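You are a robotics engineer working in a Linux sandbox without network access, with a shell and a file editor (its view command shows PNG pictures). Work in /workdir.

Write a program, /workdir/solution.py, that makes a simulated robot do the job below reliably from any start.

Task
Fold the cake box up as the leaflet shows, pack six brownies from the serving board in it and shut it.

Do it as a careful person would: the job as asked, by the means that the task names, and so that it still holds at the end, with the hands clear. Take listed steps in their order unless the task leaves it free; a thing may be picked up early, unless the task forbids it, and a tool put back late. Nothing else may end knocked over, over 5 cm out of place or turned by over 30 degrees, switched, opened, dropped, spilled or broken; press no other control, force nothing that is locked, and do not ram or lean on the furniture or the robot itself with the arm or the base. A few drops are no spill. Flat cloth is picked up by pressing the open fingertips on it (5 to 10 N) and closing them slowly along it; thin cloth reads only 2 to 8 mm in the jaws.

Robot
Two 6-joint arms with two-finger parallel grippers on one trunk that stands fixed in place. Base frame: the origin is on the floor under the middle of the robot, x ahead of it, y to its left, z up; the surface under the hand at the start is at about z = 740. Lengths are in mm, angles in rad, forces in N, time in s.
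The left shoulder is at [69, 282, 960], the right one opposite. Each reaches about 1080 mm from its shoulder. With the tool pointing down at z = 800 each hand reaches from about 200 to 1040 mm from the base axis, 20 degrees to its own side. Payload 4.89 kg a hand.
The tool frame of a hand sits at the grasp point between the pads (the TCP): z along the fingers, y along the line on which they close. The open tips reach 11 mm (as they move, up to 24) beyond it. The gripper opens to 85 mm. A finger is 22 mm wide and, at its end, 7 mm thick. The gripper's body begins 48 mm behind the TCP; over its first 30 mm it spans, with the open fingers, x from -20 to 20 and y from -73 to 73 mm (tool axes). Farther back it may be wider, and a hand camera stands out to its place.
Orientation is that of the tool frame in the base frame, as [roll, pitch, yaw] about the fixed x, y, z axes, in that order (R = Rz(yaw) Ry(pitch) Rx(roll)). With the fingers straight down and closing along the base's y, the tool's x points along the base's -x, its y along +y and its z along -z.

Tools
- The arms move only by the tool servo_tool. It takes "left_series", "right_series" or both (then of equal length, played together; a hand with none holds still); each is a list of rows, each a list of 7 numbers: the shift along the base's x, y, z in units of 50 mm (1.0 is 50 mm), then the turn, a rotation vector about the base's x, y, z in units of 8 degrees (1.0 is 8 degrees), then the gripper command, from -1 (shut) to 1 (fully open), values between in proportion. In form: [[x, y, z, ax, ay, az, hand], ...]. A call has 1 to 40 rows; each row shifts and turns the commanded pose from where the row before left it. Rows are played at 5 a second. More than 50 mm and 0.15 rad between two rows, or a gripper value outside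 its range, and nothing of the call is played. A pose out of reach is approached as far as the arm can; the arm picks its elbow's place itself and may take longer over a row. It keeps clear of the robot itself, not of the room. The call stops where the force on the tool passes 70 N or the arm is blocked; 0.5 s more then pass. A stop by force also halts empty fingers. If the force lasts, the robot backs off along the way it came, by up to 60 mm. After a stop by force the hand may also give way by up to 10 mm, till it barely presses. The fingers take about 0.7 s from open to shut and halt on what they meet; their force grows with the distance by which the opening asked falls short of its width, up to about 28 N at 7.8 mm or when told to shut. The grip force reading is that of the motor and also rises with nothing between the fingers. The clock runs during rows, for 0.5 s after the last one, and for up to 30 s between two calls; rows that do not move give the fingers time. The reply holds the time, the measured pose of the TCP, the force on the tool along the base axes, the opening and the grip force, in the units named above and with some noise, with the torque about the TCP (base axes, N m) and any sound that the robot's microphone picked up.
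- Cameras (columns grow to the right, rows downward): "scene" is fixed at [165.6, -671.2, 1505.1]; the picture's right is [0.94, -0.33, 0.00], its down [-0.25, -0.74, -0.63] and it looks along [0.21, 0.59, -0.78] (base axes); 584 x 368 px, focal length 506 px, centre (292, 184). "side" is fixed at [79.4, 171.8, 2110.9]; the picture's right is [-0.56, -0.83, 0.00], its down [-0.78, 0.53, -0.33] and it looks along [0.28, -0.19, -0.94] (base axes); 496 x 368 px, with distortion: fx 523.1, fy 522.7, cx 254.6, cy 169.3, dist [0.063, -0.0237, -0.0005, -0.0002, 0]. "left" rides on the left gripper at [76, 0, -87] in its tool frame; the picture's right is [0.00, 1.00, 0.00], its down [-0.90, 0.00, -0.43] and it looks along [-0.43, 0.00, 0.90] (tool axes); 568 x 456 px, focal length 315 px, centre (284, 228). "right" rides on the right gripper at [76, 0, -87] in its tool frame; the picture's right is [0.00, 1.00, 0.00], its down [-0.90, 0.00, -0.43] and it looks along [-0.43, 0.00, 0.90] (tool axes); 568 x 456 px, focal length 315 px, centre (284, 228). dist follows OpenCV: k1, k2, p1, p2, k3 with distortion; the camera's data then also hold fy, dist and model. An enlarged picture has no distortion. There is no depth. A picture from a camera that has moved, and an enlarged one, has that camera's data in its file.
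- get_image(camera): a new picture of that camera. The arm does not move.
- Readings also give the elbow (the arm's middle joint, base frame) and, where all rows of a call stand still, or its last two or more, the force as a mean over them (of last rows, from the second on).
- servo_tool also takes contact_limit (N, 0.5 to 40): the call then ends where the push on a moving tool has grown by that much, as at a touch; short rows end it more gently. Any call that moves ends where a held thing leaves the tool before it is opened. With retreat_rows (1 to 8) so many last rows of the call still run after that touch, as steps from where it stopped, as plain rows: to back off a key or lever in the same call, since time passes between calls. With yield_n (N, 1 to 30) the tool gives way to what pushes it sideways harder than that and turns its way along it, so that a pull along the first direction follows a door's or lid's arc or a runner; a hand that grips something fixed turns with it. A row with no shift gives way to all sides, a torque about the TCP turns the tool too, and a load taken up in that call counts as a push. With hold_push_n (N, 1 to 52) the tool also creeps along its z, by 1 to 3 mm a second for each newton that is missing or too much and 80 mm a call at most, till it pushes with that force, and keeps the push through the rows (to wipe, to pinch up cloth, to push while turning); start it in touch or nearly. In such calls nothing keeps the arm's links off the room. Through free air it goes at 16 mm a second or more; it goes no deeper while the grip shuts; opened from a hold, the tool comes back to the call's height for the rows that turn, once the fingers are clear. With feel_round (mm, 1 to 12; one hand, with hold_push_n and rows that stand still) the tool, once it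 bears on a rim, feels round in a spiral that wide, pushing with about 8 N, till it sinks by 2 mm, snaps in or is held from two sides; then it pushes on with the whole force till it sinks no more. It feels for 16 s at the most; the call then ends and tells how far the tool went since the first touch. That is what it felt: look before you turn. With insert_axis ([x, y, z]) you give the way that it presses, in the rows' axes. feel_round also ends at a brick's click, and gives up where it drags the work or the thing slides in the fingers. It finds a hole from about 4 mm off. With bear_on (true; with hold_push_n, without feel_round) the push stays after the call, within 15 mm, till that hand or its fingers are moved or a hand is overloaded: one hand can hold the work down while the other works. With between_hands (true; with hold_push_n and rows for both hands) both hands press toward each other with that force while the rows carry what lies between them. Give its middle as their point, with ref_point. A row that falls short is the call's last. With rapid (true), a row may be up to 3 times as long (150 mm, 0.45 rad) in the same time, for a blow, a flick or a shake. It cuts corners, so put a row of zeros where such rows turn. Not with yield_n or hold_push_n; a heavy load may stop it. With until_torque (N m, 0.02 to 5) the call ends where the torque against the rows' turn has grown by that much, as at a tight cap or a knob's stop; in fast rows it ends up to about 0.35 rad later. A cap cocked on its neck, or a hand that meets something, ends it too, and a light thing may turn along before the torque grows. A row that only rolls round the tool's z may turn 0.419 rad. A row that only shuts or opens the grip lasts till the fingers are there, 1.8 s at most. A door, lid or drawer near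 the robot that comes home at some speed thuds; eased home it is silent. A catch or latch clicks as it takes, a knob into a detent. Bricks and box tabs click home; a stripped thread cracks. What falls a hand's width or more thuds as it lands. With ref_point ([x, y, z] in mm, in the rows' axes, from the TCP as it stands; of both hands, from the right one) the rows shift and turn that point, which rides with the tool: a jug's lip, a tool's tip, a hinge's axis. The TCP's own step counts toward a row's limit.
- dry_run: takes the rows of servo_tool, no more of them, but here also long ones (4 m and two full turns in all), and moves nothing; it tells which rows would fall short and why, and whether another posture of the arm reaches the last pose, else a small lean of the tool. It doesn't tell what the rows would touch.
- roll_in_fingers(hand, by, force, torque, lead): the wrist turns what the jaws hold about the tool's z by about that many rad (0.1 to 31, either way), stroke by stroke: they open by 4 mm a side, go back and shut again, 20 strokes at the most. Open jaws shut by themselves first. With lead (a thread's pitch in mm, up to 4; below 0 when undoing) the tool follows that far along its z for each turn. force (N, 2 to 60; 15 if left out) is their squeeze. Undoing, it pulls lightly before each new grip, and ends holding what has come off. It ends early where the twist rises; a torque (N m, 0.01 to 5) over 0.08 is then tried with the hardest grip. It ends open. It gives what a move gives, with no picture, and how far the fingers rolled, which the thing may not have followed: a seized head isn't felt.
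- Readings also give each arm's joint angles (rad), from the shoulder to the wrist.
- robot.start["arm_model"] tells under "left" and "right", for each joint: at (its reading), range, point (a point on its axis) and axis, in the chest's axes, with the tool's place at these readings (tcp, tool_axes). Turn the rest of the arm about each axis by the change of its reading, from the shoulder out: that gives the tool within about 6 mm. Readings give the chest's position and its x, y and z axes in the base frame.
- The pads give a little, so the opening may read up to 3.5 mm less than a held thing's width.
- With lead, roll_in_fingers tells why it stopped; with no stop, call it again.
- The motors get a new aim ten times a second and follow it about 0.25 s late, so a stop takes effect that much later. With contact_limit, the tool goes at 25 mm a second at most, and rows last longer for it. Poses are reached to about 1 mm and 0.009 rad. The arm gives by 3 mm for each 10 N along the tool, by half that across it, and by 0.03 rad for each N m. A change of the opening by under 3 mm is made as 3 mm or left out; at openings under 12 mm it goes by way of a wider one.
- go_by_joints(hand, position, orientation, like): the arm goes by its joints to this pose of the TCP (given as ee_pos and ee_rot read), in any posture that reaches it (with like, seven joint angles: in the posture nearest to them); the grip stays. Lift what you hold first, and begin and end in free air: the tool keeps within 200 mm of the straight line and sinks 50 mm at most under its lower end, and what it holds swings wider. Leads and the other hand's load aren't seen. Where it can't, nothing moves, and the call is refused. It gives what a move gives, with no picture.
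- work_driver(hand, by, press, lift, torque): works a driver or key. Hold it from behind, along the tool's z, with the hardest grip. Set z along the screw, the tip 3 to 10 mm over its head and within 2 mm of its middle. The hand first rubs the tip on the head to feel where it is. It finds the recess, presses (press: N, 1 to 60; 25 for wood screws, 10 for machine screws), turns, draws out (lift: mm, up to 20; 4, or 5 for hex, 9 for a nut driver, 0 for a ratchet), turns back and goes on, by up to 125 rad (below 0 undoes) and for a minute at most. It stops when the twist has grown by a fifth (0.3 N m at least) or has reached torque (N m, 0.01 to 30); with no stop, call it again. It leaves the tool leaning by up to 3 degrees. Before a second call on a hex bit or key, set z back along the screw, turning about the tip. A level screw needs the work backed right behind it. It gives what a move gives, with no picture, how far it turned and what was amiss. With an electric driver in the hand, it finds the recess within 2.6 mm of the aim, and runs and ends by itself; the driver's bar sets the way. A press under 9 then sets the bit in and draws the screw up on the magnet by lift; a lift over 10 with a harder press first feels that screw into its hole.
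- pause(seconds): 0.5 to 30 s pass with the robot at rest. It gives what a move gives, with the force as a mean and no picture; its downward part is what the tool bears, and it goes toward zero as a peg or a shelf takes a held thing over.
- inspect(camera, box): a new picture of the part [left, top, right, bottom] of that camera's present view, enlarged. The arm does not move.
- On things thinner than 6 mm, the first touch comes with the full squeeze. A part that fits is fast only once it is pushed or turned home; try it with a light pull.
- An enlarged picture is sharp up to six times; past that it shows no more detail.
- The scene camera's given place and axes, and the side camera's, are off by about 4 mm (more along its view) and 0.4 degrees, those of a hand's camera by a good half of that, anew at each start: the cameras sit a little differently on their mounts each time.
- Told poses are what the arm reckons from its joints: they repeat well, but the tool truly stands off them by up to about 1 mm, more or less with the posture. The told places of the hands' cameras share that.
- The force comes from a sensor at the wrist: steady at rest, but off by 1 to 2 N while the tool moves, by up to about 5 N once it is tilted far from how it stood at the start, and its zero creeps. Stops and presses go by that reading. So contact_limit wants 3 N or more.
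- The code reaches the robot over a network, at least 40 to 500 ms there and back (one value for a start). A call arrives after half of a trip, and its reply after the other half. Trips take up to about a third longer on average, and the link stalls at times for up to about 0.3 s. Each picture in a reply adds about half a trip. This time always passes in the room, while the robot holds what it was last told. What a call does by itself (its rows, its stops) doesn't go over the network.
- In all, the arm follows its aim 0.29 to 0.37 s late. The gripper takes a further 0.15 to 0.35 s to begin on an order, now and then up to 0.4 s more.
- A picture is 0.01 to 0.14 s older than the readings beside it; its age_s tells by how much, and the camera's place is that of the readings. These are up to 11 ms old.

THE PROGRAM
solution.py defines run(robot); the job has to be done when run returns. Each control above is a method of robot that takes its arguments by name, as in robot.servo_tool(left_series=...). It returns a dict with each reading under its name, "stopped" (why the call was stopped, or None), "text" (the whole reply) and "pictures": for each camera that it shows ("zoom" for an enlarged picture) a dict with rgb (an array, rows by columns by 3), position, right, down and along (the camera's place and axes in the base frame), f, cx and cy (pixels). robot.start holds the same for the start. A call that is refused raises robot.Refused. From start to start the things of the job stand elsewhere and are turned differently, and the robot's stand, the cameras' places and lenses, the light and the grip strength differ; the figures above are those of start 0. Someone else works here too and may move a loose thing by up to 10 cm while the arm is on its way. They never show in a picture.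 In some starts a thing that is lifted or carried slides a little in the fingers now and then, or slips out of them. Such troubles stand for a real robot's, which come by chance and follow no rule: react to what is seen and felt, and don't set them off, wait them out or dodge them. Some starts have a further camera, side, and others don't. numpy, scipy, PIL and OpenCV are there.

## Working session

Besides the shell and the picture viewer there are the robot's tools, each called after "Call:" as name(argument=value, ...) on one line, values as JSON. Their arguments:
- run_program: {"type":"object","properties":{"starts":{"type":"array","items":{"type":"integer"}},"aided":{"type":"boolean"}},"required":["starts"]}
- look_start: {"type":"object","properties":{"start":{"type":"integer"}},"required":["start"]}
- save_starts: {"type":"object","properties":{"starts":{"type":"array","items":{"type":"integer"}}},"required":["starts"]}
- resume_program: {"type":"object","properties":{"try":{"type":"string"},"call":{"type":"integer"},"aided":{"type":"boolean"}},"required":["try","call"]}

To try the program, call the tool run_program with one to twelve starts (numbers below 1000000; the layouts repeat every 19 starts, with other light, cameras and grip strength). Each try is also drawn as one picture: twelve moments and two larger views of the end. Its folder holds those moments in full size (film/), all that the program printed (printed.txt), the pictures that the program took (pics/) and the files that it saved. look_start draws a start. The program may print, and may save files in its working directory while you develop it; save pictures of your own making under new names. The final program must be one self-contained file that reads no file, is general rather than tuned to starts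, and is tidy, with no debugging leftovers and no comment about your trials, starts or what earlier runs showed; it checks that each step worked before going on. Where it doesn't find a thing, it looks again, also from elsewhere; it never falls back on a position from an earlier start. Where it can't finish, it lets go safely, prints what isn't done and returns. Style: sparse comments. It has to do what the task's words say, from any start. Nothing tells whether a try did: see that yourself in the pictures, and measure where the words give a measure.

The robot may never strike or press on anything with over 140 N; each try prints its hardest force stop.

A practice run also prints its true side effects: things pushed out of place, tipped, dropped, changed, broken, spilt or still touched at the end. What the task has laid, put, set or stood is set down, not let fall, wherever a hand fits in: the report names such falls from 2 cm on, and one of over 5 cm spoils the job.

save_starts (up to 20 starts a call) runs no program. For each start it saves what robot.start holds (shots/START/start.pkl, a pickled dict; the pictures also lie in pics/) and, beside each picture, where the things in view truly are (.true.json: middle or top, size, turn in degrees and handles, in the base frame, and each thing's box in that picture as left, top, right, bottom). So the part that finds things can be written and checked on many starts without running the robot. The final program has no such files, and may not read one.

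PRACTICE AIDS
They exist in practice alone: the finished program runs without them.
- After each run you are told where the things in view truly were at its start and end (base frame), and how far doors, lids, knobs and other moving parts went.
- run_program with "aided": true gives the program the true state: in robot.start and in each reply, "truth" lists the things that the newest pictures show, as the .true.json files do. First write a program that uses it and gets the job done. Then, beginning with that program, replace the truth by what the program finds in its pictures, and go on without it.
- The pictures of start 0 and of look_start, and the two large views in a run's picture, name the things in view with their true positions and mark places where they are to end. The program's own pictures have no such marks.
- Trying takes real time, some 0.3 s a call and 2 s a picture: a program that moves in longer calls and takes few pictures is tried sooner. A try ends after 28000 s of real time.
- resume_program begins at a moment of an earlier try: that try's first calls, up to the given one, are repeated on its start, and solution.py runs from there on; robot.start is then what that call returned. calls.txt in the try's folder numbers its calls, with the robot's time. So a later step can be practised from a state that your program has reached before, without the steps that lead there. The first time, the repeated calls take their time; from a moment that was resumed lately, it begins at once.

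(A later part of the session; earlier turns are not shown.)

```bash
cd /workdir && wc -l dev/p1.py dev/p2.py && cat dev/p2.py
```

```text
  574 dev/p1.py
  776 dev/p2.py
 1350 total


# ---------------------------------------------------------------- the job


class FrontPlane:
    """Poses of the hand by points (u, z), where u is measured out from the front wall's hinge."""

    def __init__(self, box, x=0):
        self.frame = box.shifted(x, FRONT_HINGE)

    def pose(self, u, z, lean=0, opening=0):
        return self.frame.pose([0, -u, z], opening, lean)

    def at_crease(self, wall, lean, off, opening=0):
        """The fingertips `off` short of the crease atop the wall, which stands at the angle `wall`."""
        return self.pose(*polar(WALL, wall) + (0, CARD / 2) + polar(off, 90 + lean), lean, opening)

    def astride(self, inner, outer):
        return self.frame.jaws(*((-u, z) for u, z in (inner, outer)))

    def from_outside(self, outer, opening=84, slant=130):
        return self.astride(outer + polar(opening, slant), outer)

    def from_inside(self, lean, opening):
        """The outer finger leaning over the top of the upright wall."""
        outer = (0, 41) + polar(26, lean - 90)
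        return self.astride(outer - polar(opening, lean), outer)


class LidPlane:
    """Poses of the hand by points (y, z) in the plane in which the lid swings; at 180 it is shut."""

    def __init__(self, box):
        self.box = box

    @staticmethod
    def point(angle, along, off):
        return (BACK_HINGE, CARD / 2 + WALL) + polar(along, angle) + polar(off, angle - 90)

    def finger(self, tip, opening=0, lean=35):
        """One fingertip's inner corner at `tip`, the other on the side to which the hand leans."""
        return self.box.pose([0, *tip + np.sign(lean) * polar(opening / 2, -lean)], opening, lean)

    def on_lid(self, angle, along, off, opening=0, lean=35):
        return self.finger(self.point(angle, along, off), opening, lean)

    def behind(self, angle, y):
        """One finger on the lid, the other behind the back wall, where it keeps the box in place."""
        return self.box.jaws(self.point(angle, 60, CARD / 2), (y, 25))

    def on_corner(self, gap, flap, down=26, squeeze=0, off=0):
        """One finger on the lid, which stands `gap` open, the other `down` the flap, bent by `flap`."""
        angle = 180 - gap
        on_flap = (self.point(angle, LID_LENGTH, off) + polar(down, angle + flap)
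                   + polar(CARD / 2 - squeeze, angle + flap - 90))
        return self.box.jaws(self.point(angle, LID_LENGTH - 30, off + CARD / 2), on_flap)


class Job:
    """`front` is the hand at the box's front end, `rear` the one at its lid."""

    SPOTS = [(x, y) for y in (-29, 31) for x in (46, 0, -46)]

    def __init__(self, robot):
        self.robot, readings = robot, dict(robot.start)
        self.hands = [Hand(robot, name, readings) for name in ("left", "right")]
        self.hands[0].other, self.hands[1].other = self.hands[::-1]
        self.front = self.rear = self.box = self.board = None
        self.headroom, self.grips = 70, []

    # Looking

    def scene(self):
        return View(self.robot.get_image(camera="scene")["pictures"]["scene"])

    def rest_pose(self, hand):
        """High up and near the hand's shoulder, swung out from the box."""
        shoulder = hand.arm.points[0]
        heading = bearing(self.box.origin - shoulder) + 35 * np.sign(shoulder[1])
        return self.box.pose([*self.box.from_base(shoulder + [*polar(400, heading), 0])[:2], 300])

    def step_aside(self, hand):
        hand.travel(self.rest_pose(hand), self.headroom)

    def look(self, hand, y, x=-5, height=210, turn=0):
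        """A view of a place from above, or aslant where the arm is too short for that."""
        toward = unit([*self.box.from_base(hand.arm.points[0])[:2] - (x, y), 0])
        camera = [*polar(1, turn), 0]
        poses = [self.box.pose([x, y, height] + toward * height * sin(lean), 0, lean, toward, camera)
                 for lean in (0, 8, 16, 24, 32)]
        hand.travel(max(poses, key=lambda pose: hand.ease([pose])), self.headroom)
        return hand.view()

    def locate(self, hand, edges, y=None):
        """Find the box anew by some of its edges, from over y or the hand's own end. Returns the view."""
        if y is None:
            y = -70 if hand is self.front else 130
        for x, height in ((-5, 210), (-5, 210), (-45, 280), (35, 280), (-5, 210)):
            view = self.look(hand, y, x, height)
            frame, _, seen = fit([view], self.box, edges)
            if firmness(edges, seen) >= 8:
                self.box = frame
                return view
            frame = search([view, self.scene()], edges, self.box, 130, range(-45, 46, 3))[1]
            frame, _, seen = fit([view], lid_behind(view, frame) if edges is RIM else frame, edges)
            if firmness(edges, seen) >= 8:
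                self.box = frame
        raise Stuck("the box is not to be seen")

    def lies_flat(self, view, edges):
        return find_edges(view, self.box, edges, 2)[0].mean() > 0.4

    def survey(self):
        ahead = Frame(600, 0, 90)
        for x, turn in ((-170, 0), (-110, 40), (-110, -40)):
            for hand, y in zip(self.hands, (190, -190)):
                hand.travel(ahead.pose([x, y, 370], camera=[*polar(-1, turn), 0]), 300)
            views = [self.scene()] + [hand.view() for hand in self.hands]
            matches = (search(some, BLANK, ahead, 420, range(0, 360, 3)) for some in (views, views[1:]))
            score, blank = max(matches, key=lambda match: match[0])
            brownies = [found.origin for view in views for found in find_brownies(view)
                        if np.linalg.norm(found.origin - blank.origin) < 500]
            if score > 0.45 and len(brownies) > 2:
                break
        else:
            raise Stuck("the blank and the brownies are not to be seen")
        side = -np.sign(blank.from_base(np.median(brownies, 0))[0])
        self.box = Frame(*blank.origin[:2], blank.heading, side)
        self.front, self.rear = self.hands if side > 0 else self.hands[::-1]

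        views = []
        for hand in self.hands:
            hand.travel(self.rest_pose(hand), 300)
        for hand, y in ((self.rear, 110), (self.front, 30)):
            self.step_aside(hand.other)
            views += self.calibrate(hand, y)
        self.find_board(views)

    def calibrate(self, hand, y):
        """Find how the hand's camera really sits, from views of the blank with the wrist turned."""
        for _ in range(3):
            views = [self.locate(hand, BLANK, y)]
            views += [self.look(hand, y, turn=turn) for turn in (45, -45)]
            frame, error, _ = fit(views, self.box, BLANK, calibrate=True)
            if sum(firmness(BLANK, find_edges(view, frame, BLANK, 2)[0]) >= 8 for view in views) >= 2:
                self.box, hand.camera_error = frame, error
                return views
        raise Stuck("the views of the blank do not agree")

    def find_board(self, views):
        """The frame of the row of brownies."""
        places = []
        for extra in (None, (-90, -60), (-90, 80), (-20, 0)):
            if extra:
                views = [self.look(self.front, extra[1], extra[0], 280)]
            for view in views:
                for found in find_brownies(view):
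                    if all(np.linalg.norm(found.origin - place) > 30 for place in places):
                        places.append(found.origin)
            lines = [Frame(*a[:2], bearing(b - a)) for a in places for b in places if a is not b]
            rows = [[place for place in places if abs(line.from_base(place)[0]) < 15] for line in lines]
            row = max(rows, key=len, default=[])
            if len(row) >= 6:
                break
        if len(row) < 4:
            raise Stuck("the serving board is not to be seen")
        middle = np.mean(row, 0)
        turn = wrap(bearing(np.linalg.svd(row - middle)[2][0]) - self.box.heading, 180)
        self.board = Frame(*middle[:2], self.box.heading + turn, self.box.side)

    # Holding and bending

    def holding(self, x, y, toward, lean=33, level=CARD):
        """The closed fingers on the card, leaning out of the other hand's way."""
        return self.box.pose([x, y, level], 0, lean, toward, np.cross(toward, UP) * np.sign(toward[1]))

    def hold(self, hand, pose, force):
        hand.travel(raised(pose, 55))
        if hand.move(raised(pose, 9), step=5, contact_limit=5) or not hand.touch(raised(pose, -6)):
            hand.let_go()
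            return False
        hand.press(force)
        return True

    def hold_and_locate(self, hand, edges, hold, force, look_at=None):
        """Pin the box down, then have the other hand see where it lies."""
        for _ in range(3):
            self.step_aside(hand.other)
            pose = self.holding(*hold)
            held = self.hold(hand, pose, force)
            self.locate(hand.other, edges, look_at)
            if held and np.linalg.norm(tip_of(self.holding(*hold)) - tip_of(pose)) < 12:
                return
            hand.let_go()
        raise Stuck("the box could not be held down")

    def beside(self, hinge, out, camera=NEAR, level=0):
        """Poses by (r, z) that put the narrow side of the closed fingers at r out from a hinge."""
        return lambda r, z: self.box.pose(hinge + out * (r + FINGER) + UP * (z + level), camera=camera)

    def camera_side(self, hand, *places):
        """The side, front or back, on which the camera suits the arm better with the hand turned across."""
        return max((BACK, -BACK),
                   key=lambda camera: hand.ease([self.box.pose(place, camera=camera) for place in places]))

    def feel_table(self, hand, hinge, out, camera, clear):
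        """As `beside`, with the table's level felt at r = `clear` or, where it ends, through the card."""
        at = self.beside(hinge, out, camera)
        for r, cover in ((clear, 0), (0, CARD)):
            hand.travel(at(r, cover + 5))
            hand.touch(at(r, cover - 4))
            level = hand.tip()[2] - TABLE - cover
            if level > -1:
                break
        hand.move(at(r, 12), at(clear, 12), at(clear, 3), step=10)
        return self.beside(hinge, out, camera, level)

    def fold_panel(self, hand, hinge, out, width, tail, times=1, camera=NEAR):
        """Raise a flat panel by friction on its edge, then bend it on through the points of `tail`."""
        at = self.feel_table(hand, hinge, out, camera, width + 6)
        idle = hand.force()
        # The first stroke bears on the table to start low. It slips off, but leaves the edge raised.
        hand.move(at(width + 6, 0.3), at(width + 2, 0), at(width - 10, -3),
                  *(at(width * cos(a) - 11, width * sin(a)) for a in (6, 12, 18, 24)),
                  at(width + 6, 0.45 * width), at(width + 6, 0.6), step=3.5)
        hand.move(at(width + 1, 0.5), at(width - 7, 0), *self.arc(at, width, range(12, 61, 6)),
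                  at(0, 0.68 * width), step=3)
        risen = (hand.force() - idle) @ self.box.axes @ out > 2
        for _ in range(times if risen else 0):
            hand.move(*(at(*point) for point in tail), step=4, rest=2)
            hand.move(*(at(*point) for point in tail[::-1]), at(14, 0.7 * width), step=8)
        hand.move(at(25, 0.75 * width), at(25, 70), step=10)
        return risen

    @staticmethod
    def arc(at, width, angles):
        return [at(width * cos(a) - 7 * min(1, (90 - a) / 50), width * (sin(a) - 0.1) - 1.5) for a in angles]

    # The steps

    def fold_side(self, s):
        edges = np.r_[FRONT, SLOTS, LID, BACK_WALL, side_outline(-1)]

        def roles(end):
            """The working hand, the middle of the hinge for it, and the place and lean of the other hand."""
            return (self.rear if end > 0 else self.front, NEAR * SIDE_HINGE * s + BACK * 15 * end,
                    (-42 * s, -30 * end, -BACK * 0.9 * end - NEAR * 0.3 * s))

        def ease(hand, hinge, hold):
            at = self.beside(hinge, NEAR * s)
            poses = [at(SIDE_WIDTH + 6, 70), at(SIDE_WIDTH + 6, 0), at(-28, 10)]
            return hand.ease(poses, self.holding(*hold))

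        hand, hinge, hold = max(map(roles, (-1, 1)), key=lambda plan: ease(*plan))
        self.hold_and_locate(hand.other, edges, hold, 50)
        for _ in range(4):
            risen = self.fold_panel(hand, hinge, NEAR * s, SIDE_WIDTH,
                                    [(-10, 27), (-21, 26), (-27, 19), (-28, 10)], 4)
            view = self.locate(hand, edges)
            if risen and not self.lies_flat(view, side_outline(s)):
                hand.other.let_go()
                return
        raise Stuck("a side did not come up")

    def work_place(self):
        """A place beside the board, with room for a finger between, where both arms work at ease."""
        front, rear = self.front, self.rear

        def ease(box):
            at_front = [*(box.pose([x, -105, z]) for x, z in ((135, 70), (135, 10), (-135, 10))),
                        FrontPlane(box).from_outside((60, 8))]
            at_lid = [box.pose([-135, 105, 70]), box.pose([0, 335, 0]),
                      *(box.pose([0, 312, z], 0, 35) for z in (40, 150))]
            return min(0.55, front.ease(at_front, self.rest_pose(rear)),
                       rear.ease(at_lid, self.rest_pose(front)))

        reach = (-10, -190) if self.box.side > 0 else (0, -50)
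        return max((self.board.shifted(BOARD_WIDTH / 2 + 36 + SIDE_HINGE + SIDE_WIDTH, y)
                    for y in np.linspace(*reach, 10)), key=ease)

    def slide_blank(self):
        """Take the blank by its raised side and draw it to the work place."""
        goal, grip = self.work_place(), [SIDE_HINGE, 0, 16]
        edges = np.r_[FRONT, SLOTS, LID, side_outline(-1)]

        def ease(hand, camera):
            poses = [frame.pose(grip, camera=camera) for frame in (self.box, goal)]
            return hand.ease(poses, self.rest_pose(hand.other))

        hand, camera = max(product(self.hands, (-BACK, BACK)), key=lambda plan: ease(*plan))
        self.step_aside(hand.other)
        for _ in range(4):
            self.locate(hand, edges, 30)
            turn, shift = wrap(goal.heading - self.box.heading), goal.origin - self.box.origin
            if abs(turn) < 2 and np.linalg.norm(shift) < 6:
                return
            frames = [self.box]
            for k in np.linspace(0, 1, 9):
                frame = Frame(*(self.box.origin + k * shift)[:2], self.box.heading + k * turn, goal.side)
                gap = self.board.from_base(frame.to_base(BLANK[:, :3]))[:, 0].min() - BOARD_WIDTH / 2
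                origin = frame.origin + self.board.axes[:, 0] * max(0, 15 - gap)
                frames.append(Frame(*origin[:2], frame.heading, goal.side))
            hand.travel(self.box.pose([SIDE_HINGE + 3, 0, 60], 40, camera=camera))
            astride = self.box.pose(np.add(grip, NEAR * 3), 40, camera=camera)
            if not hand.move(astride, step=5, contact_limit=5):
< truncated lines 311-487 >
...for panel in panels[done:]]), 290)
            else:
                raise Stuck("a wing or the flap did not come up")
        self.step_aside(rear)
        front.let_go(step=4)
        front.move(*map(on_lid, (25, 35, 45)), self.box.pose([0, 90, 130], 0, 33, -BACK), step=6)
        # The lid may outweigh the tray and leave it tipped up.
        front.move(self.box.pose([0, 40, 130]))
        front.move(self.box.pose([0, 40, CARD + 3]), step=5, contact_limit=4)
        front.move(self.box.pose([0, 40, 130]), step=20)

    def press_tabs_home(self):
        """Tipping the tray may have drawn the tabs up a little in their slots."""
        hand, top = self.front, [0, FRONT_HINGE + 12, WALL + CARD]
        for _ in range(3):
            self.locate(hand, RIM, 0)
            if self.hold(hand, self.box.pose(top, camera=self.camera_side(hand, top)), 30):
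                hand.let_go()
                return
        raise Stuck("the front wall's top was not to be felt")

    def floor(self, point):
        """The level of what lies under a point."""
        if (np.abs(self.box.from_base(point)[:2]) < SIDE_HINGE).all():
            return CARD
        on_board = (np.abs(self.board.from_base(point)[:2]) < (BOARD_WIDTH / 2, BOARD_LENGTH / 2)).all()
        return BOARD_HEIGHT if on_board else 0

    def no_room(self, place, brownies):
        """A wall or another brownie is where the open fingers would go."""
        fingers = place.patch((-FINGER, FINGER), np.r_[-42:-25:4, 26:43:4], 0)
        walls = np.abs(np.abs(self.box.from_base(fingers)[..., :2]).max(2) - SIDE_HINGE)
        return walls.min() < 4 or any(
            np.abs(other.from_base(fingers[1:-1])[..., :2]).max(2).min() < BROWNIE / 2 for other in brownies)

    def tries(self, place):
        """How often a brownie was gripped here by the same two faces, which may have given a little."""
        return sum(np.linalg.norm(place.origin - other.origin) < 20
                   and abs(wrap(place.heading - other.heading, 180)) < 45 for other in self.grips)

    def plan_grip(self, brownie, others, goal):
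        """The hand, its lean and the brownie's frame, turned so that the fingers close along its y."""
        def merit(hand, lean, turn):
            place = brownie.squared_to(self.box, turn)
            poses = [place.grip(90, 52, lean), place.grip(10, 52, lean)]
            if brownie.stands:
                # Its top faces away from the wall it fell off, and ends up if it faces the camera.
                cost = 5 * abs(place.axes[:, 1] @ brownie.axes[:, 0]) - 0.3 * self.open_side(place)
            else:
                poses.append(goal.grip(70, 46, lean))
                cost = abs(turn) / 100 + 2 * self.no_room(place, others) + 1.5 * self.tries(place)
            return hand.ease(poses, self.rest_pose(hand.other)) - lean / 100 - cost

        hand, lean, turn = max(product((self.front, self.rear), (0, 16), (0, 90, -90, 180)),
                               key=lambda plan: merit(*plan))
        return hand, lean, brownie.squared_to(self.box, turn)

    def open_side(self, place):
        """1 if the place's x points away from the nearest wall, else -1."""
        local = [self.box.from_base(place.to_base(NEAR * x))[:2] for x in (-1, 1)]
        return 2 * np.abs(np.abs(local).max(1) - SIDE_HINGE).argmax() - 1

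    def pick(self, hand, lean, place, brownie):
        """Grip the brownie. Returns the grip's place and its height, or None."""
        over = place.grip(90, 52, lean)
        inward = unit((hand.arm.points[0] - over[0]) * (1, 1, 0))
        hand.travel((over[0] + inward * 80 + UP * 80, *over[1:]), self.headroom)
        hand.move(over, rest=2)
        view = hand.view()
        seen = [other for other in find_brownies(view, self.floor)
                if other.stands == brownie.stands and np.linalg.norm(other.origin - brownie.origin) < 30]
        if seen:
            place, brownie = seen[0].squared_to(place), seen[0]
        elif not brownie.share_seen(view) > 0.9:
            return None
        if brownie.stands:
            place = place.shifted(4 * self.open_side(place), 0)
        depth, opening = brownie.size[2] - 17, BROWNIE - 1.5 - 0.6 * min(3, self.tries(place))
        z = brownie.level + depth
        self.grips.append(place)
        hand.move(place.grip(max(z + 30, 50), 52, lean))
        if hand.move(place.grip(z, 52, lean), step=4, contact_limit=4):
            if hand.tip()[2] > TABLE + BOARD_HEIGHT + 7:
                hand.move(hand.offset(UP * 40))
                return None
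            z = BOARD_HEIGHT + depth
        # Cake dents easily: close in small steps, to just under its width.
        hand.move(*(place.grip(z, opening + gap, lean) for gap in (9.6, 6.4, 3.2, 0)), rest=4)
        if hand.is_gripping():
            return place, z
        hand.release()
        return None

    def rim_in_place(self, view):
        """The front wall's top edge shows wherever the picture's border and the fingers allow."""
        in_view = view.sample(view.light, self.box.to_base([FRONT_RIM[:, :3]])) > view.wood_light - 1
        return find_edges(view, self.box, FRONT_RIM, 4)[0].sum() >= 0.4 * in_view.sum()

    def carry(self, hand, lean, place, z, spot):
        """Tells whether the held brownie got to its spot.

        It goes back if it slides so low that it would catch the wall, or if the spot is gone or blocked.
        """
        def set_down(place, z):
            hand.move(place.grip(z + 0.3, opening, lean), step=3, rest=2, contact_limit=4)
            return hand.tip()[2] < TABLE + z + 15

        opening, goal, seat = hand.aim[2], self.box.shifted(*spot), hand.overhang(hand.view())
        way = [place, goal]
        if self.floor(place.origin) != CARD:
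            # In over a side wall, clear of the lid and of the brownies packed before.
            way.insert(1, self.box.shifted(np.sign(self.box.from_base(place.origin)[0]) * 140, spot[1]))
        way = [frame.grip(53, opening, lean) for frame in way]
        for stop, pose in enumerate(way):
            hand.move(pose, step=20, rest=1)
            view = hand.view()
            slide = hand.overhang(view) - seat
            if not -8 < slide < 20 and not hand.is_gripping():
                return False
            if 4 < slide < 20:
                break
        arrived = pose is way[-1] and self.rim_in_place(view) and set_down(goal, CARD + 5)
        if not arrived:
            hand.move(*way[stop::-1], step=20, rest=1)
            set_down(place, z)
        hand.release()
        return arrived

    def lay_flat(self, hand, lean, place, vacant):
        """Set the held brownie on the board, turned so far that it settles on its broad face."""
        def way(turn):
            goal = Frame(*vacant.origin[:2], self.board.heading + turn, self.board.side)
            return [place.grip(69, opening, lean), goal.grip(69, opening, lean),
                    *(goal.pose([0, 0, z], opening, lean - 55, NEAR) for z in (69, 20))]

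        opening = hand.aim[2]
        *above, down = max(map(way, (90, -90)), key=hand.ease)
        hand.move(*above, step=20)
        hand.move(down, step=3, contact_limit=3)
        hand.release()

    def loose_brownies(self, view):
        """The brownies in a view that are neither packed nor among other people's things."""
        def loose(brownie):
            x, y, _ = self.board.from_base(brownie.origin)
            gap = np.linalg.norm(self.box.from_base(brownie.origin)[:2] - np.array(self.SPOTS), axis=1).min()
            return abs(y) < BOARD_LENGTH / 2 + 110 and x > -130 and (gap > 9 or brownie.stands)

        return list(filter(loose, find_brownies(view, self.floor)))

    def seek_brownies(self):
        middle = self.box.from_base(self.board.origin)[1]
        over_board = [(-135, middle + shift) for shift in (0, -150, 150)]
        for x, y in (*over_board, (30, -150), (130, 50), (30, 200)):
            hand = max((self.front, self.rear),
                       key=lambda hand: hand.ease([self.box.pose([x, y, 170])], self.rest_pose(hand.other)))
            self.step_aside(hand.other)
            found = self.loose_brownies(self.look(hand, y, x))
            if found:
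                return [brownie for brownie in found if brownie.level != CARD] or found
        raise Stuck("no more brownies are to be seen")

    def pack(self):
        hand, waiting, vacant, misses = self.front, [], self.board, 0
        for attempt in range(24):
            view = self.locate(hand, RIM, (0, -30, 30)[misses % 3])
            strays = [brownie for brownie in self.loose_brownies(view) if brownie.level == CARD][:1]
            free = [spot for spot in self.SPOTS if not self.filled(view, spot) or any(
                np.linalg.norm(self.box.from_base(stray.origin)[:2] - spot) < 30 for stray in strays)]
            if not free:
                return
            waiting = waiting or strays or self.seek_brownies()
            waiting.sort(key=lambda brownie: self.box.from_base(brownie.origin)[1])
            brownie = (strays or waiting)[0]
            waiting = [other for other in waiting if other is not brownie]
            if brownie.level == BOARD_HEIGHT:
                vacant = brownie
            hand, lean, place = self.plan_grip(brownie, waiting + find_brownies(view, self.floor),
                                               self.box.shifted(*free[0]))
            self.step_aside(hand.other)
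            misses = max(0, attempt + len(free) - len(self.SPOTS))
            held = self.pick(hand, lean, place, brownie)
            if held and brownie.stands:
                self.lay_flat(hand, lean, held[0], vacant)
            elif held and self.carry(hand, lean, *held, free[0]):
                continue
            waiting = []
        raise Stuck("not all brownies could be packed")

    def filled(self, view, spot):
        return Brownie(*self.box.to_base([*spot, 0])[:2], self.box.heading, CARD).share_seen(view) > 0.5

    def swing_lid(self):
        """The rear hand swings the lid over till it stands ajar, while the front hand holds the box."""
        front, rear = self.front, self.rear
        self.hold_and_locate(front, RIM, (0, -77, -BACK, 42, 46), 25, look_at=60)
        lid = LidPlane(self.box)
        rear.travel(lid.finger((312, 40)), self.headroom)
        rear.move(*(lid.finger(polar(185, a) + (BACK_HINGE + 8 * a / 90, CARD / 2))
                    for a in range(10, 91, 4)), step=12)
        rear.move(*(lid.on_lid(a, 190 - a / 2, 8) for a in range(94, 123, 4)), step=8)
        rear.move(lid.on_lid(128, 120, 7, 20), lid.on_lid(134, 105, 6, 45), lid.on_lid(140, 88, 4, 70),
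                  lid.on_lid(146, 72, 3, 82), lid.on_lid(149, 60, 2, 82), step=5)
        way_out = ((0, 0, 30), (0, -30, 38), (0, -60, 86))
        front.move(*(front.offset(self.box.axes @ shift) for shift in way_out), step=8)
        front.move(front.aim, rest=2)
        front.aim = (*front.measured(), 0)
        rear.move(lid.behind(156, 95), lid.behind(158, 87), step=3)

    def bend_flap(self, gap):
        """Tells whether the flap is bent in. It may evade the finger, or its edge may jam the jaws."""
        hand, lid = self.front, LidPlane(self.box)
        hand.move(lid.on_corner(22, 35, off=50), lid.on_corner(22, 35, off=10), rest=2)
        idle = hand.force()
        hand.move(lid.on_corner(gap + 2, 35), lid.on_corner(gap + 1, 50), step=3)
        for stage in ((gap, 65, 26, 1), (gap, 80, 26, 2), (gap - 1, 100, 22, 4)):
            hand.move(lid.on_corner(*stage), step=2, rest=2)
        push = (idle - hand.force()) @ self.box.axes[:, 1]
        if push > 1.5 and hand.read("gripper_width") < hand.aim[2] + 5:
            return True
        # Open wide, or the finger would hook the flap on its way up.
        hand.move(hand.offset(0, 85), rest=4)
        hand.move(hand.offset(UP * 45), step=10)
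        return False

    def press_lid(self):
        hand, lid = self.front, LidPlane(self.box)
        # The flap has to be well down inside the front wall before the finger lets it spring back.
        for stage in ((13, 103, 18, 5), (9, 103, 18, 5), (6.5, 97, 12, 5)):
            hand.move(lid.on_corner(*stage), step=2, rest=2)
        hand.move(lid.on_lid(176, 133, 1.5, 60, -5), step=1.5, rest=2)
        hand.move(lid.on_lid(180, 133, -0.5, 60, -5), step=2, rest=2)
        hand.move(hand.offset(UP * 42), step=4)
        hand.move(hand.offset(UP * 45), step=10)

    def lid_is_down(self):
        """From low in front, no brownie shows under the flap."""
        high, low = (self.box.pose([0, -140, z], 0, 42, -BACK) for z in (130, 70))
        self.front.move(high, low, rest=2)
        view = self.front.view()
        self.front.move(high)
        return not any(self.filled(view, spot) for spot in self.SPOTS)

    def shut(self):
        self.swing_lid()
        for gap in (19, 18, 17, 16, 15):
            if self.bend_flap(gap):
                self.press_lid()
                if self.lid_is_down():
                    break
        self.rear.move(LidPlane(self.box).behind(158, 100), step=6)
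        self.rear.move(self.rear.offset(UP * 80), step=6)
        self.step_aside(self.rear)
        if not self.is_shut():
            raise Stuck("the lid did not stay shut")

    def is_shut(self):
        """No brownie shows from above, and from behind the lid is seen to end short of the front wall."""
        view = self.look(self.front, 0)
        if any(self.filled(view, spot) for spot in self.SPOTS):
            return False
        self.step_aside(self.front)
        self.rear.travel(self.box.pose([-40, 150, 110], 0, 35), self.headroom)
        view = self.rear.view()
        self.step_aside(self.rear)
        lines = self.box.patch(np.arange(-70, 71, 4), np.arange(-92, -65), 43)
        profile = np.median(np.log(view.sample(view.rgb, lines)), 1)
        return np.abs(profile[3:] - profile[:-3]).max() > 0.18

    def steps(self):
        return [("finding the things", self.survey),
                ("folding the sides", self.fold_sides),
                ("folding the ears", self.fold_ears),
                ("rolling the front wall", self.roll_front),
                ("folding the back wall", self.fold_back_wall),
                ("folding the lid's wings and flap", self.fold_lid),
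                ("pressing the tabs home", self.press_tabs_home),
                ("packing the brownies", self.pack),
                ("shutting the box", self.shut)]


def run(robot):
    job = Job(robot)
    steps = job.steps()
    for done, (_, step) in enumerate(steps):
        try:
            step()
        except (Stuck, robot.Refused) as trouble:
            for hand in job.hands:
                with suppress(Stuck, robot.Refused):
                    hand.withdraw()
            print(f"Stopped, as {trouble}. Not done: {', '.join(name for name, _ in steps[done:])}.")
            return
    print("The box is folded, packed with six brownies and shut.")
```

```bash
cd /workdir && sed -n 255,440p dev/p2.py
```

```text
        hand, hinge, hold = max(map(roles, (-1, 1)), key=lambda plan: ease(*plan))
        self.hold_and_locate(hand.other, edges, hold, 50)
        for _ in range(4):
            risen = self.fold_panel(hand, hinge, NEAR * s, SIDE_WIDTH,
                                    [(-10, 27), (-21, 26), (-27, 19), (-28, 10)], 4)
            view = self.locate(hand, edges)
            if risen and not self.lies_flat(view, side_outline(s)):
                hand.other.let_go()
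                return
        raise Stuck("a side did not come up")

    def work_place(self):
        """A place beside the board, with room for a finger between, where both arms work at ease."""
        front, rear = self.front, self.rear

        def ease(box):
            at_front = [*(box.pose([x, -105, z]) for x, z in ((135, 70), (135, 10), (-135, 10))),
                        FrontPlane(box).from_outside((60, 8))]
            at_lid = [box.pose([-135, 105, 70]), box.pose([0, 335, 0]),
                      *(box.pose([0, 312, z], 0, 35) for z in (40, 150))]
            return min(0.55, front.ease(at_front, self.rest_pose(rear)),
                       rear.ease(at_lid, self.rest_pose(front)))

        reach = (-10, -190) if self.box.side > 0 else (0, -50)
        return max((self.board.shifted(BOARD_WIDTH / 2 + 36 + SIDE_HINGE + SIDE_WIDTH, y)
                    for y in np.linspace(*reach, 10)), key=ease)

    def slide_blank(self):
        """Take the blank by its raised side and draw it to the work place."""
        goal, grip = self.work_place(), [SIDE_HINGE, 0, 16]
        edges = np.r_[FRONT, SLOTS, LID, side_outline(-1)]

        def ease(hand, camera):
            poses = [frame.pose(grip, camera=camera) for frame in (self.box, goal)]
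            return hand.ease(poses, self.rest_pose(hand.other))

        hand, camera = max(product(self.hands, (-BACK, BACK)), key=lambda plan: ease(*plan))
        self.step_aside(hand.other)
        for _ in range(4):
            self.locate(hand, edges, 30)
            turn, shift = wrap(goal.heading - self.box.heading), goal.origin - self.box.origin
            if abs(turn) < 2 and np.linalg.norm(shift) < 6:
                return
            frames = [self.box]
            for k in np.linspace(0, 1, 9):
                frame = Frame(*(self.box.origin + k * shift)[:2], self.box.heading + k * turn, goal.side)
                gap = self.board.from_base(frame.to_base(BLANK[:, :3]))[:, 0].min() - BOARD_WIDTH / 2
                origin = frame.origin + self.board.axes[:, 0] * max(0, 15 - gap)
                frames.append(Frame(*origin[:2], frame.heading, goal.side))
            hand.travel(self.box.pose([SIDE_HINGE + 3, 0, 60], 40, camera=camera))
            astride = self.box.pose(np.add(grip, NEAR * 3), 40, camera=camera)
            if not hand.move(astride, step=5, contact_limit=5):
                hand.move(self.box.pose(grip, camera=camera), step=1, rest=4)
                hand.move(*(frame.pose(grip, camera=camera) for frame in frames), step=8, rest=2)
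                hand.move(hand.offset(0, 24), rest=3)
                self.box = goal
            hand.move(hand.offset(UP * 50), step=15)
        raise Stuck("the blank could not be drawn clear of the board")

    def fold_sides(self):
        self.fold_side(1)
        self.slide_blank()
        self.fold_side(-1)

    def fold_ear(self, hand, s, end):
        """Sweep a finger round the ear's hinge, rising so that the ear's tip does not drag on the floor."""
        way = [(135, 92, 12), (125, 104, 12)]
        for a in (*range(-10, 160, 20), 160):
            along, across = polar(28, a + 90), polar(1, a)
            way.append((*EAR_HINGE + along + (1.5 + np.abs(across) @ [FINGER, 8]) * across,
                        np.interp(a, (30, 110), (12, 18))))
        way = [self.box.pose([s * x, end * y, z]) for x, y, z in way]
        hand.travel(way[0])
        if not hand.move(*way, step=6, contact_limit=10):
            hand.move(*way[:-6:-1], step=10)
        hand.move(hand.offset(self.box.axes @ [0, 4 * end, 52]), step=10)
        if end < 0:
            # The ear has drawn its side outward; the side has to stand upright for the front wall.
            at = self.beside(NEAR * SIDE_HINGE * s - BACK * 50, NEAR * s)
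            hand.travel(at(24, 27))
            hand.move(at(-2, 27), at(15, 27), at(15, 70), step=6)

    def ear_is_in(self, view, s, end):
        """The ear's fluted top edge shows along the end of the tray."""
        ears = [self.box.shifted(s * SIDE_HINGE, end * EAR_HINGE, turn * s * end * self.box.side)
                for turn in (-15, -9, -3, 3)]
        lines = np.vstack([ear.patch(-s * np.arange(6, 37), np.arange(-6, 7), 40) for ear in ears])
        light = np.log(view.sample(view.rgb, lines).sum(2))
        return np.median(np.abs(light[:, 6:] + light[:, :-6] - 2 * light[:, 3:-3]), 1).max() > 0.22

    def fold_ears(self):
        for hand, end, edges, wall, y, force in ((self.rear, 1, LID, BACK_WALL, -45, 25),
                                                 (self.front, -1, np.r_[FRONT, SLOTS], FRONT_WALL, 50, 40)):
            self.hold_and_locate(hand.other, edges, (0, y, -BACK * end), force)
            out = (-end, end)
            for _ in range(3):
                for s in out:
                    self.fold_ear(hand, s, end)
                view = self.locate(hand, np.r_[edges, wall])
                out = [s for s in out if not self.ear_is_in(view, s, end)]
                if not out:
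                    break
            else:
                raise Stuck("an ear did not turn in")
            if hand is self.rear:
                self.front.let_go()

    def lift_front_edge(self):
        """Stroke the inner wall's edge upward, till it stays high enough for a finger to pass under it."""
        hand = self.front
        camera = self.camera_side(hand, [0, -190, 0], [0, -150, 30])
        at = self.feel_table(hand, BACK * FRONT_HINGE, -BACK, camera, 90)
        hand.move(at(90, 0), at(76, -3), *(at(*polar(76 - 0.15 * a, a)) for a in range(5, 41, 5)),
                  at(92, 48), at(90, 1), step=4)
        hand.move(at(83, 1), at(80, 4), at(76, 14), at(70, 24), at(66, 28), step=4, rest=1)
        hand.move(at(90, 26), at(95, 70), step=8)

    def crease_front(self):
        """Bend the crease at the wall's top far over, with the jaws as a splint on the crease next to it."""
        hand = self.front
        for _ in range(4):
            self.lift_front_edge()
            plane = max((FrontPlane(self.box, x) for x in (0, 40, -40)), key=lambda plane: min(
                0.6, hand.ease([plane.from_outside((88, 8)), plane.at_crease(3, 38, 4)])))
            hand.move(plane.from_outside((88, 50)), plane.from_outside((88, 8)), rest=2)
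            under = map(plane.from_outside, ((50, 8), (41, 12), (32, 15)))
            if not hand.move(*under, step=4, contact_limit=16):
                hand.move(plane.from_outside((30, 21), 40), plane.from_outside((30, 25), 20),
                          step=1.5, rest=2)
                hand.move(plane.at_crease(40, -50, -1, 8), plane.at_crease(40, -50, -1), step=1, rest=4)
                if hand.read("gripper_width") > 1.5:
                    break
            hand.move(plane.from_outside((88, 25)), plane.from_outside((88, 50)), step=8)
        else:
            raise Stuck("the front wall did not come up")
        hand.move(*(plane.at_crease(40, lean, -1) for lean in range(-45, 1, 5)),
                  *(plane.at_crease(wall, 0, 0) for wall in (30, 20, 10, 3)), step=3)
        hand.move(*(plane.at_crease(3, lean, lean / 10) for lean in range(2, 39, 4)), rest=2)
        hand.move(*(plane.at_crease(wall, 32 - wall / 4, 5) for wall in range(10, 61, 10)),
                  plane.at_crease(45, 10, 5), step=4)
        hand.move(hand.offset(0, 50), rest=3)
        hand.move(plane.pose(25, 100, 0, 64), step=15)

    def seat_tabs(self, plane):
        """Closing aslant lifts the tabs over the floor; a light grip then draws them into their slots."""
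        hand = self.front
        for opening in (25, 20, 15, 10, 15):
            hand.move(plane.from_inside(19, opening), step=1, rest=3)
            if hand.read("gripper_width") > 33:
                # The inner wall is wedged edgewise between the fingers.
                hand.move(hand.offset(0, 60), rest=3)
                return
        hand.move(hand.offset(hand.aim[1][:, 2] * 7), step=1, rest=3)
        hand.move(plane.pose(-3.5, 19, 0, 30), step=1, rest=3)

    def roll_front(self):
        """One finger raises the front wall, the other rolls the inner wall over till its tabs click in."""
        hand, plane = self.front, FrontPlane(self.box)
        self.crease_front()
        hand.clicks = 0
        for _ in range(3):
            hand.move(plane.from_outside((85, 60), 84, 145), rest=3)
            hand.move(*map(plane.from_outside, ((48, 9), (30, 11), (18, 19), (1, 27))),
                      plane.from_outside((0, 33), 84, 124), step=5, rest=2)
            # The second finger passes over the inner wall's edge and bears on its face.
            hand.move(plane.from_outside((0, 33), 42, 124), step=3, rest=3)
            for *inner, z in ((-22, 55, 31), (-24, 44, 27), (-25, 33, 22), (-25, 22, 19), (-19, 19, 19)):
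                hand.move(plane.astride(inner, (0, z)), step=3, rest=3)
            self.seat_tabs(plane)
            hand.move(plane.pose(-3.5, 70, 0, hand.aim[2]), step=15)
            hand.move(plane.pose(-5, 70), rest=4)
            hand.move(plane.pose(-5, 30), step=3, contact_limit=20)
            hand.move(plane.pose(-5, 90), step=15)
            if hand.clicks >= 2:
                self.rear.let_go()
                return
        raise Stuck("the tabs did not click into their slots")

    def fold_back_wall(self):
        """Hold the back wall down and tip the tray up against it."""
        hand = self.front
        self.hold_and_locate(self.rear, RIM, (0, 110, BACK), 30)

        def place(angle, gap=-4):
            y, z = (BACK_HINGE, 1.5) + polar(174.6 + gap, 180 - angle) + polar(24, 90 - angle)
            return [0, y - FINGER, z]
```

```bash
cd /workdir && cat dev/p1.py | sed -n 1,330p
```

```text
"""Fold the cake box as its leaflet shows, pack six brownies in it and shut it.

One hand holds the card down while the other folds. Card springs back, so each crease is
bent well past the angle at which it is to rest. Lengths are in mm, angles in degrees.
"""
import re
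from contextlib import suppress
from itertools import product

import cv2
import numpy as np
from scipy.optimize import least_squares
from scipy.spatial.transform import Rotation

TABLE = 740.0
NEAR, BACK, UP = np.eye(3)

# The blank in its own frame: x across, y toward the lid, z up from the table.
CARD = 3.0
SIDE_HINGE, SIDE_WIDTH = 81.3, 39.7
EAR_HINGE = 83.0
FRONT_HINGE, BACK_HINGE, WALL = -86.5, 86.6, 39.0
WING_HINGE, WING_WIDTH = 77.0, 31.5
LID_LENGTH, FLAP_WIDTH = 163.2, 30.2
FLAP_HINGE = BACK_HINGE + WALL + LID_LENGTH

BROWNIE, BROWNIE_HEIGHT = 38.0, 22.0
BOARD_LENGTH, BOARD_WIDTH, BOARD_HEIGHT = 440.0, 75.0, 8.0

# Half the breadth of a fingertip, measured across the line on which the fingers close.
FINGER = 11.0


class Stuck(Exception):
    """A step did not work out."""


def sin(angle):
    return np.sin(np.radians(angle))


def cos(angle):
    return np.cos(np.radians(angle))


def polar(radius, angle):
    return radius * np.array([cos(angle), sin(angle)])


def bearing(vector):
    return np.degrees(np.arctan2(vector[1], vector[0]))


def wrap(angle, period=360):
    return (angle + period / 2) % period - period / 2


def unit(vector):
    return np.asarray(vector, float) / np.linalg.norm(vector)


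def rotation(vector):
    return Rotation.from_rotvec(vector).as_matrix()


def tip_reach(opening):
    return np.interp(opening, [0, 20, 45, 65, 85], [23.7, 23.5, 21.5, 17.5, 11.0])


def tip_of(pose):
    return pose[0] + pose[1][:, 2] * tip_reach(pose[2])


def raised(pose, height):
    return pose[0] + UP * height, *pose[1:]


class Frame:
    """A frame on the table whose y points along `heading`; `side` = -1 mirrors its x."""

    def __init__(self, x, y, heading, side=1):
        self.origin, self.heading, self.side = np.array([x, y, TABLE]), heading, side
        self.axes = np.array([[side * sin(heading), cos(heading), 0],
                              [-side * cos(heading), sin(heading), 0], [0, 0, 1]])

    def shifted(self, dx, dy, turn=0):
        return Frame(*self.to_base([dx, dy, 0])[:2], self.heading + turn, self.side)

    def squared_to(self, other, turn=0):
        """This frame, turned by quarter turns till it points about like `other`, and on by `turn`."""
        heading = other.heading + wrap(self.heading - other.heading, 90) + turn
        return Frame(*self.origin[:2], heading, other.side)

    def to_base(self, points):
        return np.asarray(points, float) @ self.axes.T + self.origin

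    def from_base(self, points):
        return (np.asarray(points, float) - self.origin) @ self.axes

    def patch(self, xs, ys, z):
        """A level grid of points in the base frame, with one row for each y."""
        return self.to_base(np.dstack([*np.meshgrid(xs, ys), np.full((len(ys), len(xs)), z)]))

    def pose(self, at, opening=0, lean=0, toward=BACK, camera=NEAR):
        """The hand with the middle of its fingertips at `at`, leaning to the side `toward`."""
        z = self.axes @ (-unit(toward) * sin(lean) - UP * cos(lean))
        y = unit(np.cross(z, self.axes @ camera))
        return self.to_base(at) - z * tip_reach(opening), np.c_[np.cross(y, z), y, z], opening

    def grip(self, z, opening, lean):
        """The hand round what stands at the origin, with the lowest corner of its fingertips at z."""
        return self.pose([-5 * sin(lean), 0, z + FINGER * sin(lean)], opening, lean, NEAR)

    def jaws(self, one, other):
        """The hand with the inner corners of its fingertips at two points (y, z)."""
        front, back = sorted((np.array(one, float), np.array(other, float)), key=lambda p: p[0])
        return self.pose([0, *(front + back) / 2], np.linalg.norm(back - front), -bearing(back - front))


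# ---------------------------------------------------------------- arms


class Arm:
    """Kinematics and rough shape of one arm."""

    JOINTS = [0, 1, 3, 4, 5, 6]

    def __init__(self, model, chest):
        self.zero, self.limits, self.points, self.axes = (
            np.array(model[key], float)[self.JOINTS] for key in ("at", "range", "point", "axis"))
        self.points += chest
        self.limits[2, 0] += 0.25  # short of a straight elbow
        self.axes /= np.linalg.norm(self.axes, axis=1, keepdims=True)
        self.tcp = np.add(model["tcp"], chest)
        self.tool = Rotation.from_matrix(np.transpose(model["tool_axes"])).as_matrix()

    def forward(self, joints):
        turned, shift, points, axes = np.eye(3), np.zeros(3), [], []
        for point, axis, turn in zip(self.points, self.axes,
                                     rotation(self.axes * (joints - self.zero)[:, None])):
            points.append(turned @ point + shift)
            axes.append(turned @ axis)
            shift, turned = shift + turned @ (point - turn @ point), turned @ turn
        return turned @ self.tcp + shift, turned @ self.tool, np.array(points), np.array(axes)

    def inverse(self, joints, pose):
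        """Joints for the pose, near the given ones, and their margin (rad; below 0: no reach)."""
        for _ in range(30):
            tcp, tool, points, axes = self.forward(joints)
            error = np.r_[pose[0] - tcp, 300 * Rotation.from_matrix(pose[1] @ tool.T).as_rotvec()]
            if np.linalg.norm(error) < 0.5:
                break
            jacobian = np.r_[np.cross(axes, tcp - points).T, 300 * axes.T]
            step = jacobian.T @ np.linalg.solve(jacobian @ jacobian.T + 25 * np.eye(6), error)
            joints = joints + step * min(1, 0.3 / np.abs(step).max())
        else:
            return joints, -1.0
        wrist_radius = np.linalg.norm((points[4] - points[0])[:2])
        return joints, min(*(joints - self.limits[:, 0]), *(self.limits[:, 1] - joints),
                           abs(np.sin(joints[4])), (wrist_radius - 160) / 150)

    def capsules(self, joints, opening):
        tcp, tool, points, axes = self.forward(joints)
        tip, y, spread = tip_reach(opening), opening / 2, opening / 85
        hand = [((0, 0, -80), (0, 0, -270), 42), ((40, 0, -120), (80, 0, -100), 25),
                ((-43, 0, -92), (-43, 0, -110), 22)]
        for s in (-1, 1):
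            hand += [((0, s * (y + 3), tip - 8), (0, s * (y + 5), tip - 42), 12),
                     ((0, s * (y + 5), tip - 45), (0, s * 20, -70), 19),
                     ((0, s * (y + 18), tip - 52), (0, s * (53 + 12 * spread), -62 - 22 * spread), 17)]
        out = axes[1] * np.sign(axes[1] @ (points[1] - points[0]))
        elbow = points[2] + out * ((points[1] - points[2]) @ out)
        down = axes[4] * np.sign(axes[4] @ (tcp - points[4]))
        links = [(points[4] - 15 * down, points[4] + 100 * down), (points[4], points[3] - 15 * out),
                 (points[3], points[2]), (points[2], elbow + 15 * out), (elbow, points[1])]
        return (np.r_[np.array([part[:2] for part in hand]) @ tool.T + tcp, links],
                np.r_[[part[2] for part in hand], 45, 45, 45, 62, 60])


def clearance(one, other):
    """The smallest gap between two sets of capsules."""
    u, v = np.diff(one[0], axis=1), np.diff(other[0], axis=1).transpose(1, 0, 2)
    w = one[0][:, None, 0] - other[0][None, :, 0]
    uu, vv, uv, uw, vw = ((a * b).sum(-1) for a, b in ((u, u), (v, v), (u, v), (u, w), (v, w)))
    s = np.clip((uv * vw - uw * vv) / np.maximum(uu * vv - uv * uv, 1e-6), 0, 1)
    t = np.clip((uv * s + vw) / vv, 0, 1)
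    s = np.clip((uv * t - uw) / uu, 0, 1)
    gap = np.linalg.norm(w + u * s[..., None] - v * t[..., None], axis=-1)
    return (gap - one[1][:, None] - other[1]).min()


class Hand:
    """One hand, moved through poses (TCP, tool axes, opening)."""

    def __init__(self, robot, name, readings):
        self.robot, self.name, self.readings = robot, name, readings
        self.arm = Arm(readings["arm_model"][name], readings["chest position"])
        self.aim = (*self.measured(), self.read("gripper_width").clip(0, 85))
        self.other, self.clicks, self.push = None, 0, 0
        self.camera_error, self.wood_hues = np.zeros(6), []

    def read(self, key):
        return np.array(self.readings[f"{self.name}_{key}"], float)

    def measured(self):
        return self.read("ee_pos"), Rotation.from_euler("xyz", self.read("ee_rot")).as_matrix()

    def joints(self):
        return self.read("joint angles")[Arm.JOINTS]

    def tip(self):
        return tip_of((*self.measured(), self.aim[2]))

    def wait(self):
        self.readings.update(self.robot.pause(seconds=0.6))

    def force(self):
        self.wait()
        return self.read("mean force")

    def is_gripping(self):
        """The fingers bear on something, however lightly."""
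        forces = []
        for _ in range(5):
            self.wait()
            forces.append(self.read("grasp_force"))
        return np.mean(forces) > 0.45

    def view(self):
        self.readings.update(self.robot.get_image(camera=self.name))
        view = View(self.readings["pictures"][self.name], self.camera_error, self.wood_hues)
        self.wood_hues = view.wood_hues
        return view

    def overhang(self, view):
        """How far along the fingers a held brownie's face toward the camera is seen to reach."""
        tcp, tool = self.measured()
        face = [[(BROWNIE / 2 - 1, y, z) for y in range(-8, 9, 4)] for z in np.arange(12, 55, 0.5)]
        return 12 + 0.5 * np.cumprod(view.sample(view.dark, tcp + face @ tool.T).mean(1) > 0.5).sum()

    def offset(self, shift, opening=None):
        return self.aim[0] + shift, self.aim[1], self.aim[2] if opening is None else opening

    def path(self, poses, step):
        path = [self.aim]
        for tcp, tool, opening in poses:
            tcp0, tool0, opening0 = path[-1]
            turn = Rotation.from_matrix(tool @ tool0.T).as_rotvec()
            count = int(np.ceil(max(np.linalg.norm(tcp - tcp0) / step, np.linalg.norm(turn) / 0.13, 0.5)))
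            for k in np.arange(1, count + 1) / count:
                path.append((tcp0 + k * (tcp - tcp0), rotation(k * turn) @ tool0,
                             opening0 + k * (opening - opening0)))
        return path[1:]

    def postures(self, path):
        joints = self.joints()
        for pose in path:
            joints, margin = self.arm.inverse(joints, pose)
            yield margin, self.arm.capsules(joints, pose[2])

    def ease(self, poses, other=None):
        """How well the arm goes through the poses, with the other hand where it is or at `other`.

        Below 0 it meets a joint's limit or the other arm; at 1 it has room to spare.
        """
        *_, (limit, obstacle) = self.other.postures(self.other.path([other or self.other.aim], 60))
        postures = list(self.postures(self.path(poses, 40)))
        if other:
            postures = postures[len(self.path(poses[:1], 40)) - 1:]
        return min(1, limit / 0.4 if other else 1,
                   *(min(margin / 0.4, clearance(shape, obstacle) / 20) for margin, shape in postures))

    def move(self, *poses, **options):
        if self.ease(poses) < 0:
            raise Stuck(f"the {self.name} arm has no room for a move")
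        self.other.keep_pressing()
        return self.play(*poses, **options)

    def play(self, *poses, step=40, rest=0, **options):
        """Go through the poses, `step` mm a row. Tells whether a touch ended the move."""
        path, self.push = self.path(poses, step), options.get("hold_push_n", 0)
        path += path[-1:] * rest
        while path:
            rows = [[*(b[0] - a[0]) / 50, *Rotation.from_matrix(b[1] @ a[1].T).as_rotvec(degrees=True) / 8,
                     np.clip(b[2] / 42.5 - 1, -1, 1)] for a, b in zip([self.aim] + path, path[:40])]
            reply = self.robot.servo_tool(**{self.name + "_series": np.array(rows).tolist()}, **options)
            self.readings.update(reply)
            self.clicks += "".join(re.findall(r"heard:.*", reply["text"])).count("click")
            if not reply["stopped"]:
                self.aim, path = path[len(rows) - 1], path[len(rows):]
                continue
            row = re.search(r"row (\d+)", reply["stopped"])
            done = min(int(row[1]), len(rows)) if row else len(rows)
            self.aim = (*self.measured(), path[done - 1][2])
            if "left the tool" in reply["stopped"]:
                path = self.path(path[done:], max(step, 5))
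            elif "contact_limit" in options:
                return True
            else:
                raise Stuck(f"the {self.name} hand was stopped: {reply['stopped']}")
        return False

    def touch(self, pose):
        touched = self.move(pose, step=1.5, contact_limit=3)
        self.wait()
        self.aim = (*self.measured(), self.aim[2])
        return touched

    def press(self, force):
        self.play(self.aim, rest=5, hold_push_n=force, bear_on=True, insert_axis=[0, 0, -1])
        self.aim = (*self.measured(), self.aim[2])

    def keep_pressing(self):
        """A press can lapse while the other hand works."""
        if self.push and self.read("contact_force")[2] < self.push / 2:
            self.press(self.push)

    def let_go(self, shift=(0, 0, 0), step=8):
        """End a press. Its aim lay deeper than the hand, so the aim is taken anew in free air."""
        self.move(self.offset(UP * 30), self.offset(UP * 36 + shift), step=step, rest=3)
        self.aim = (*self.measured(), self.aim[2])

    def release(self):
        self.move(self.offset(0, 46), rest=3)
        self.move(self.offset(UP * 70), step=20)

    def withdraw(self):
        """Set down a brownie, if one is held, let go and rise."""
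        self.aim = (*self.measured(), self.aim[2])
        if BROWNIE - 3.5 < self.aim[2] < BROWNIE:
```

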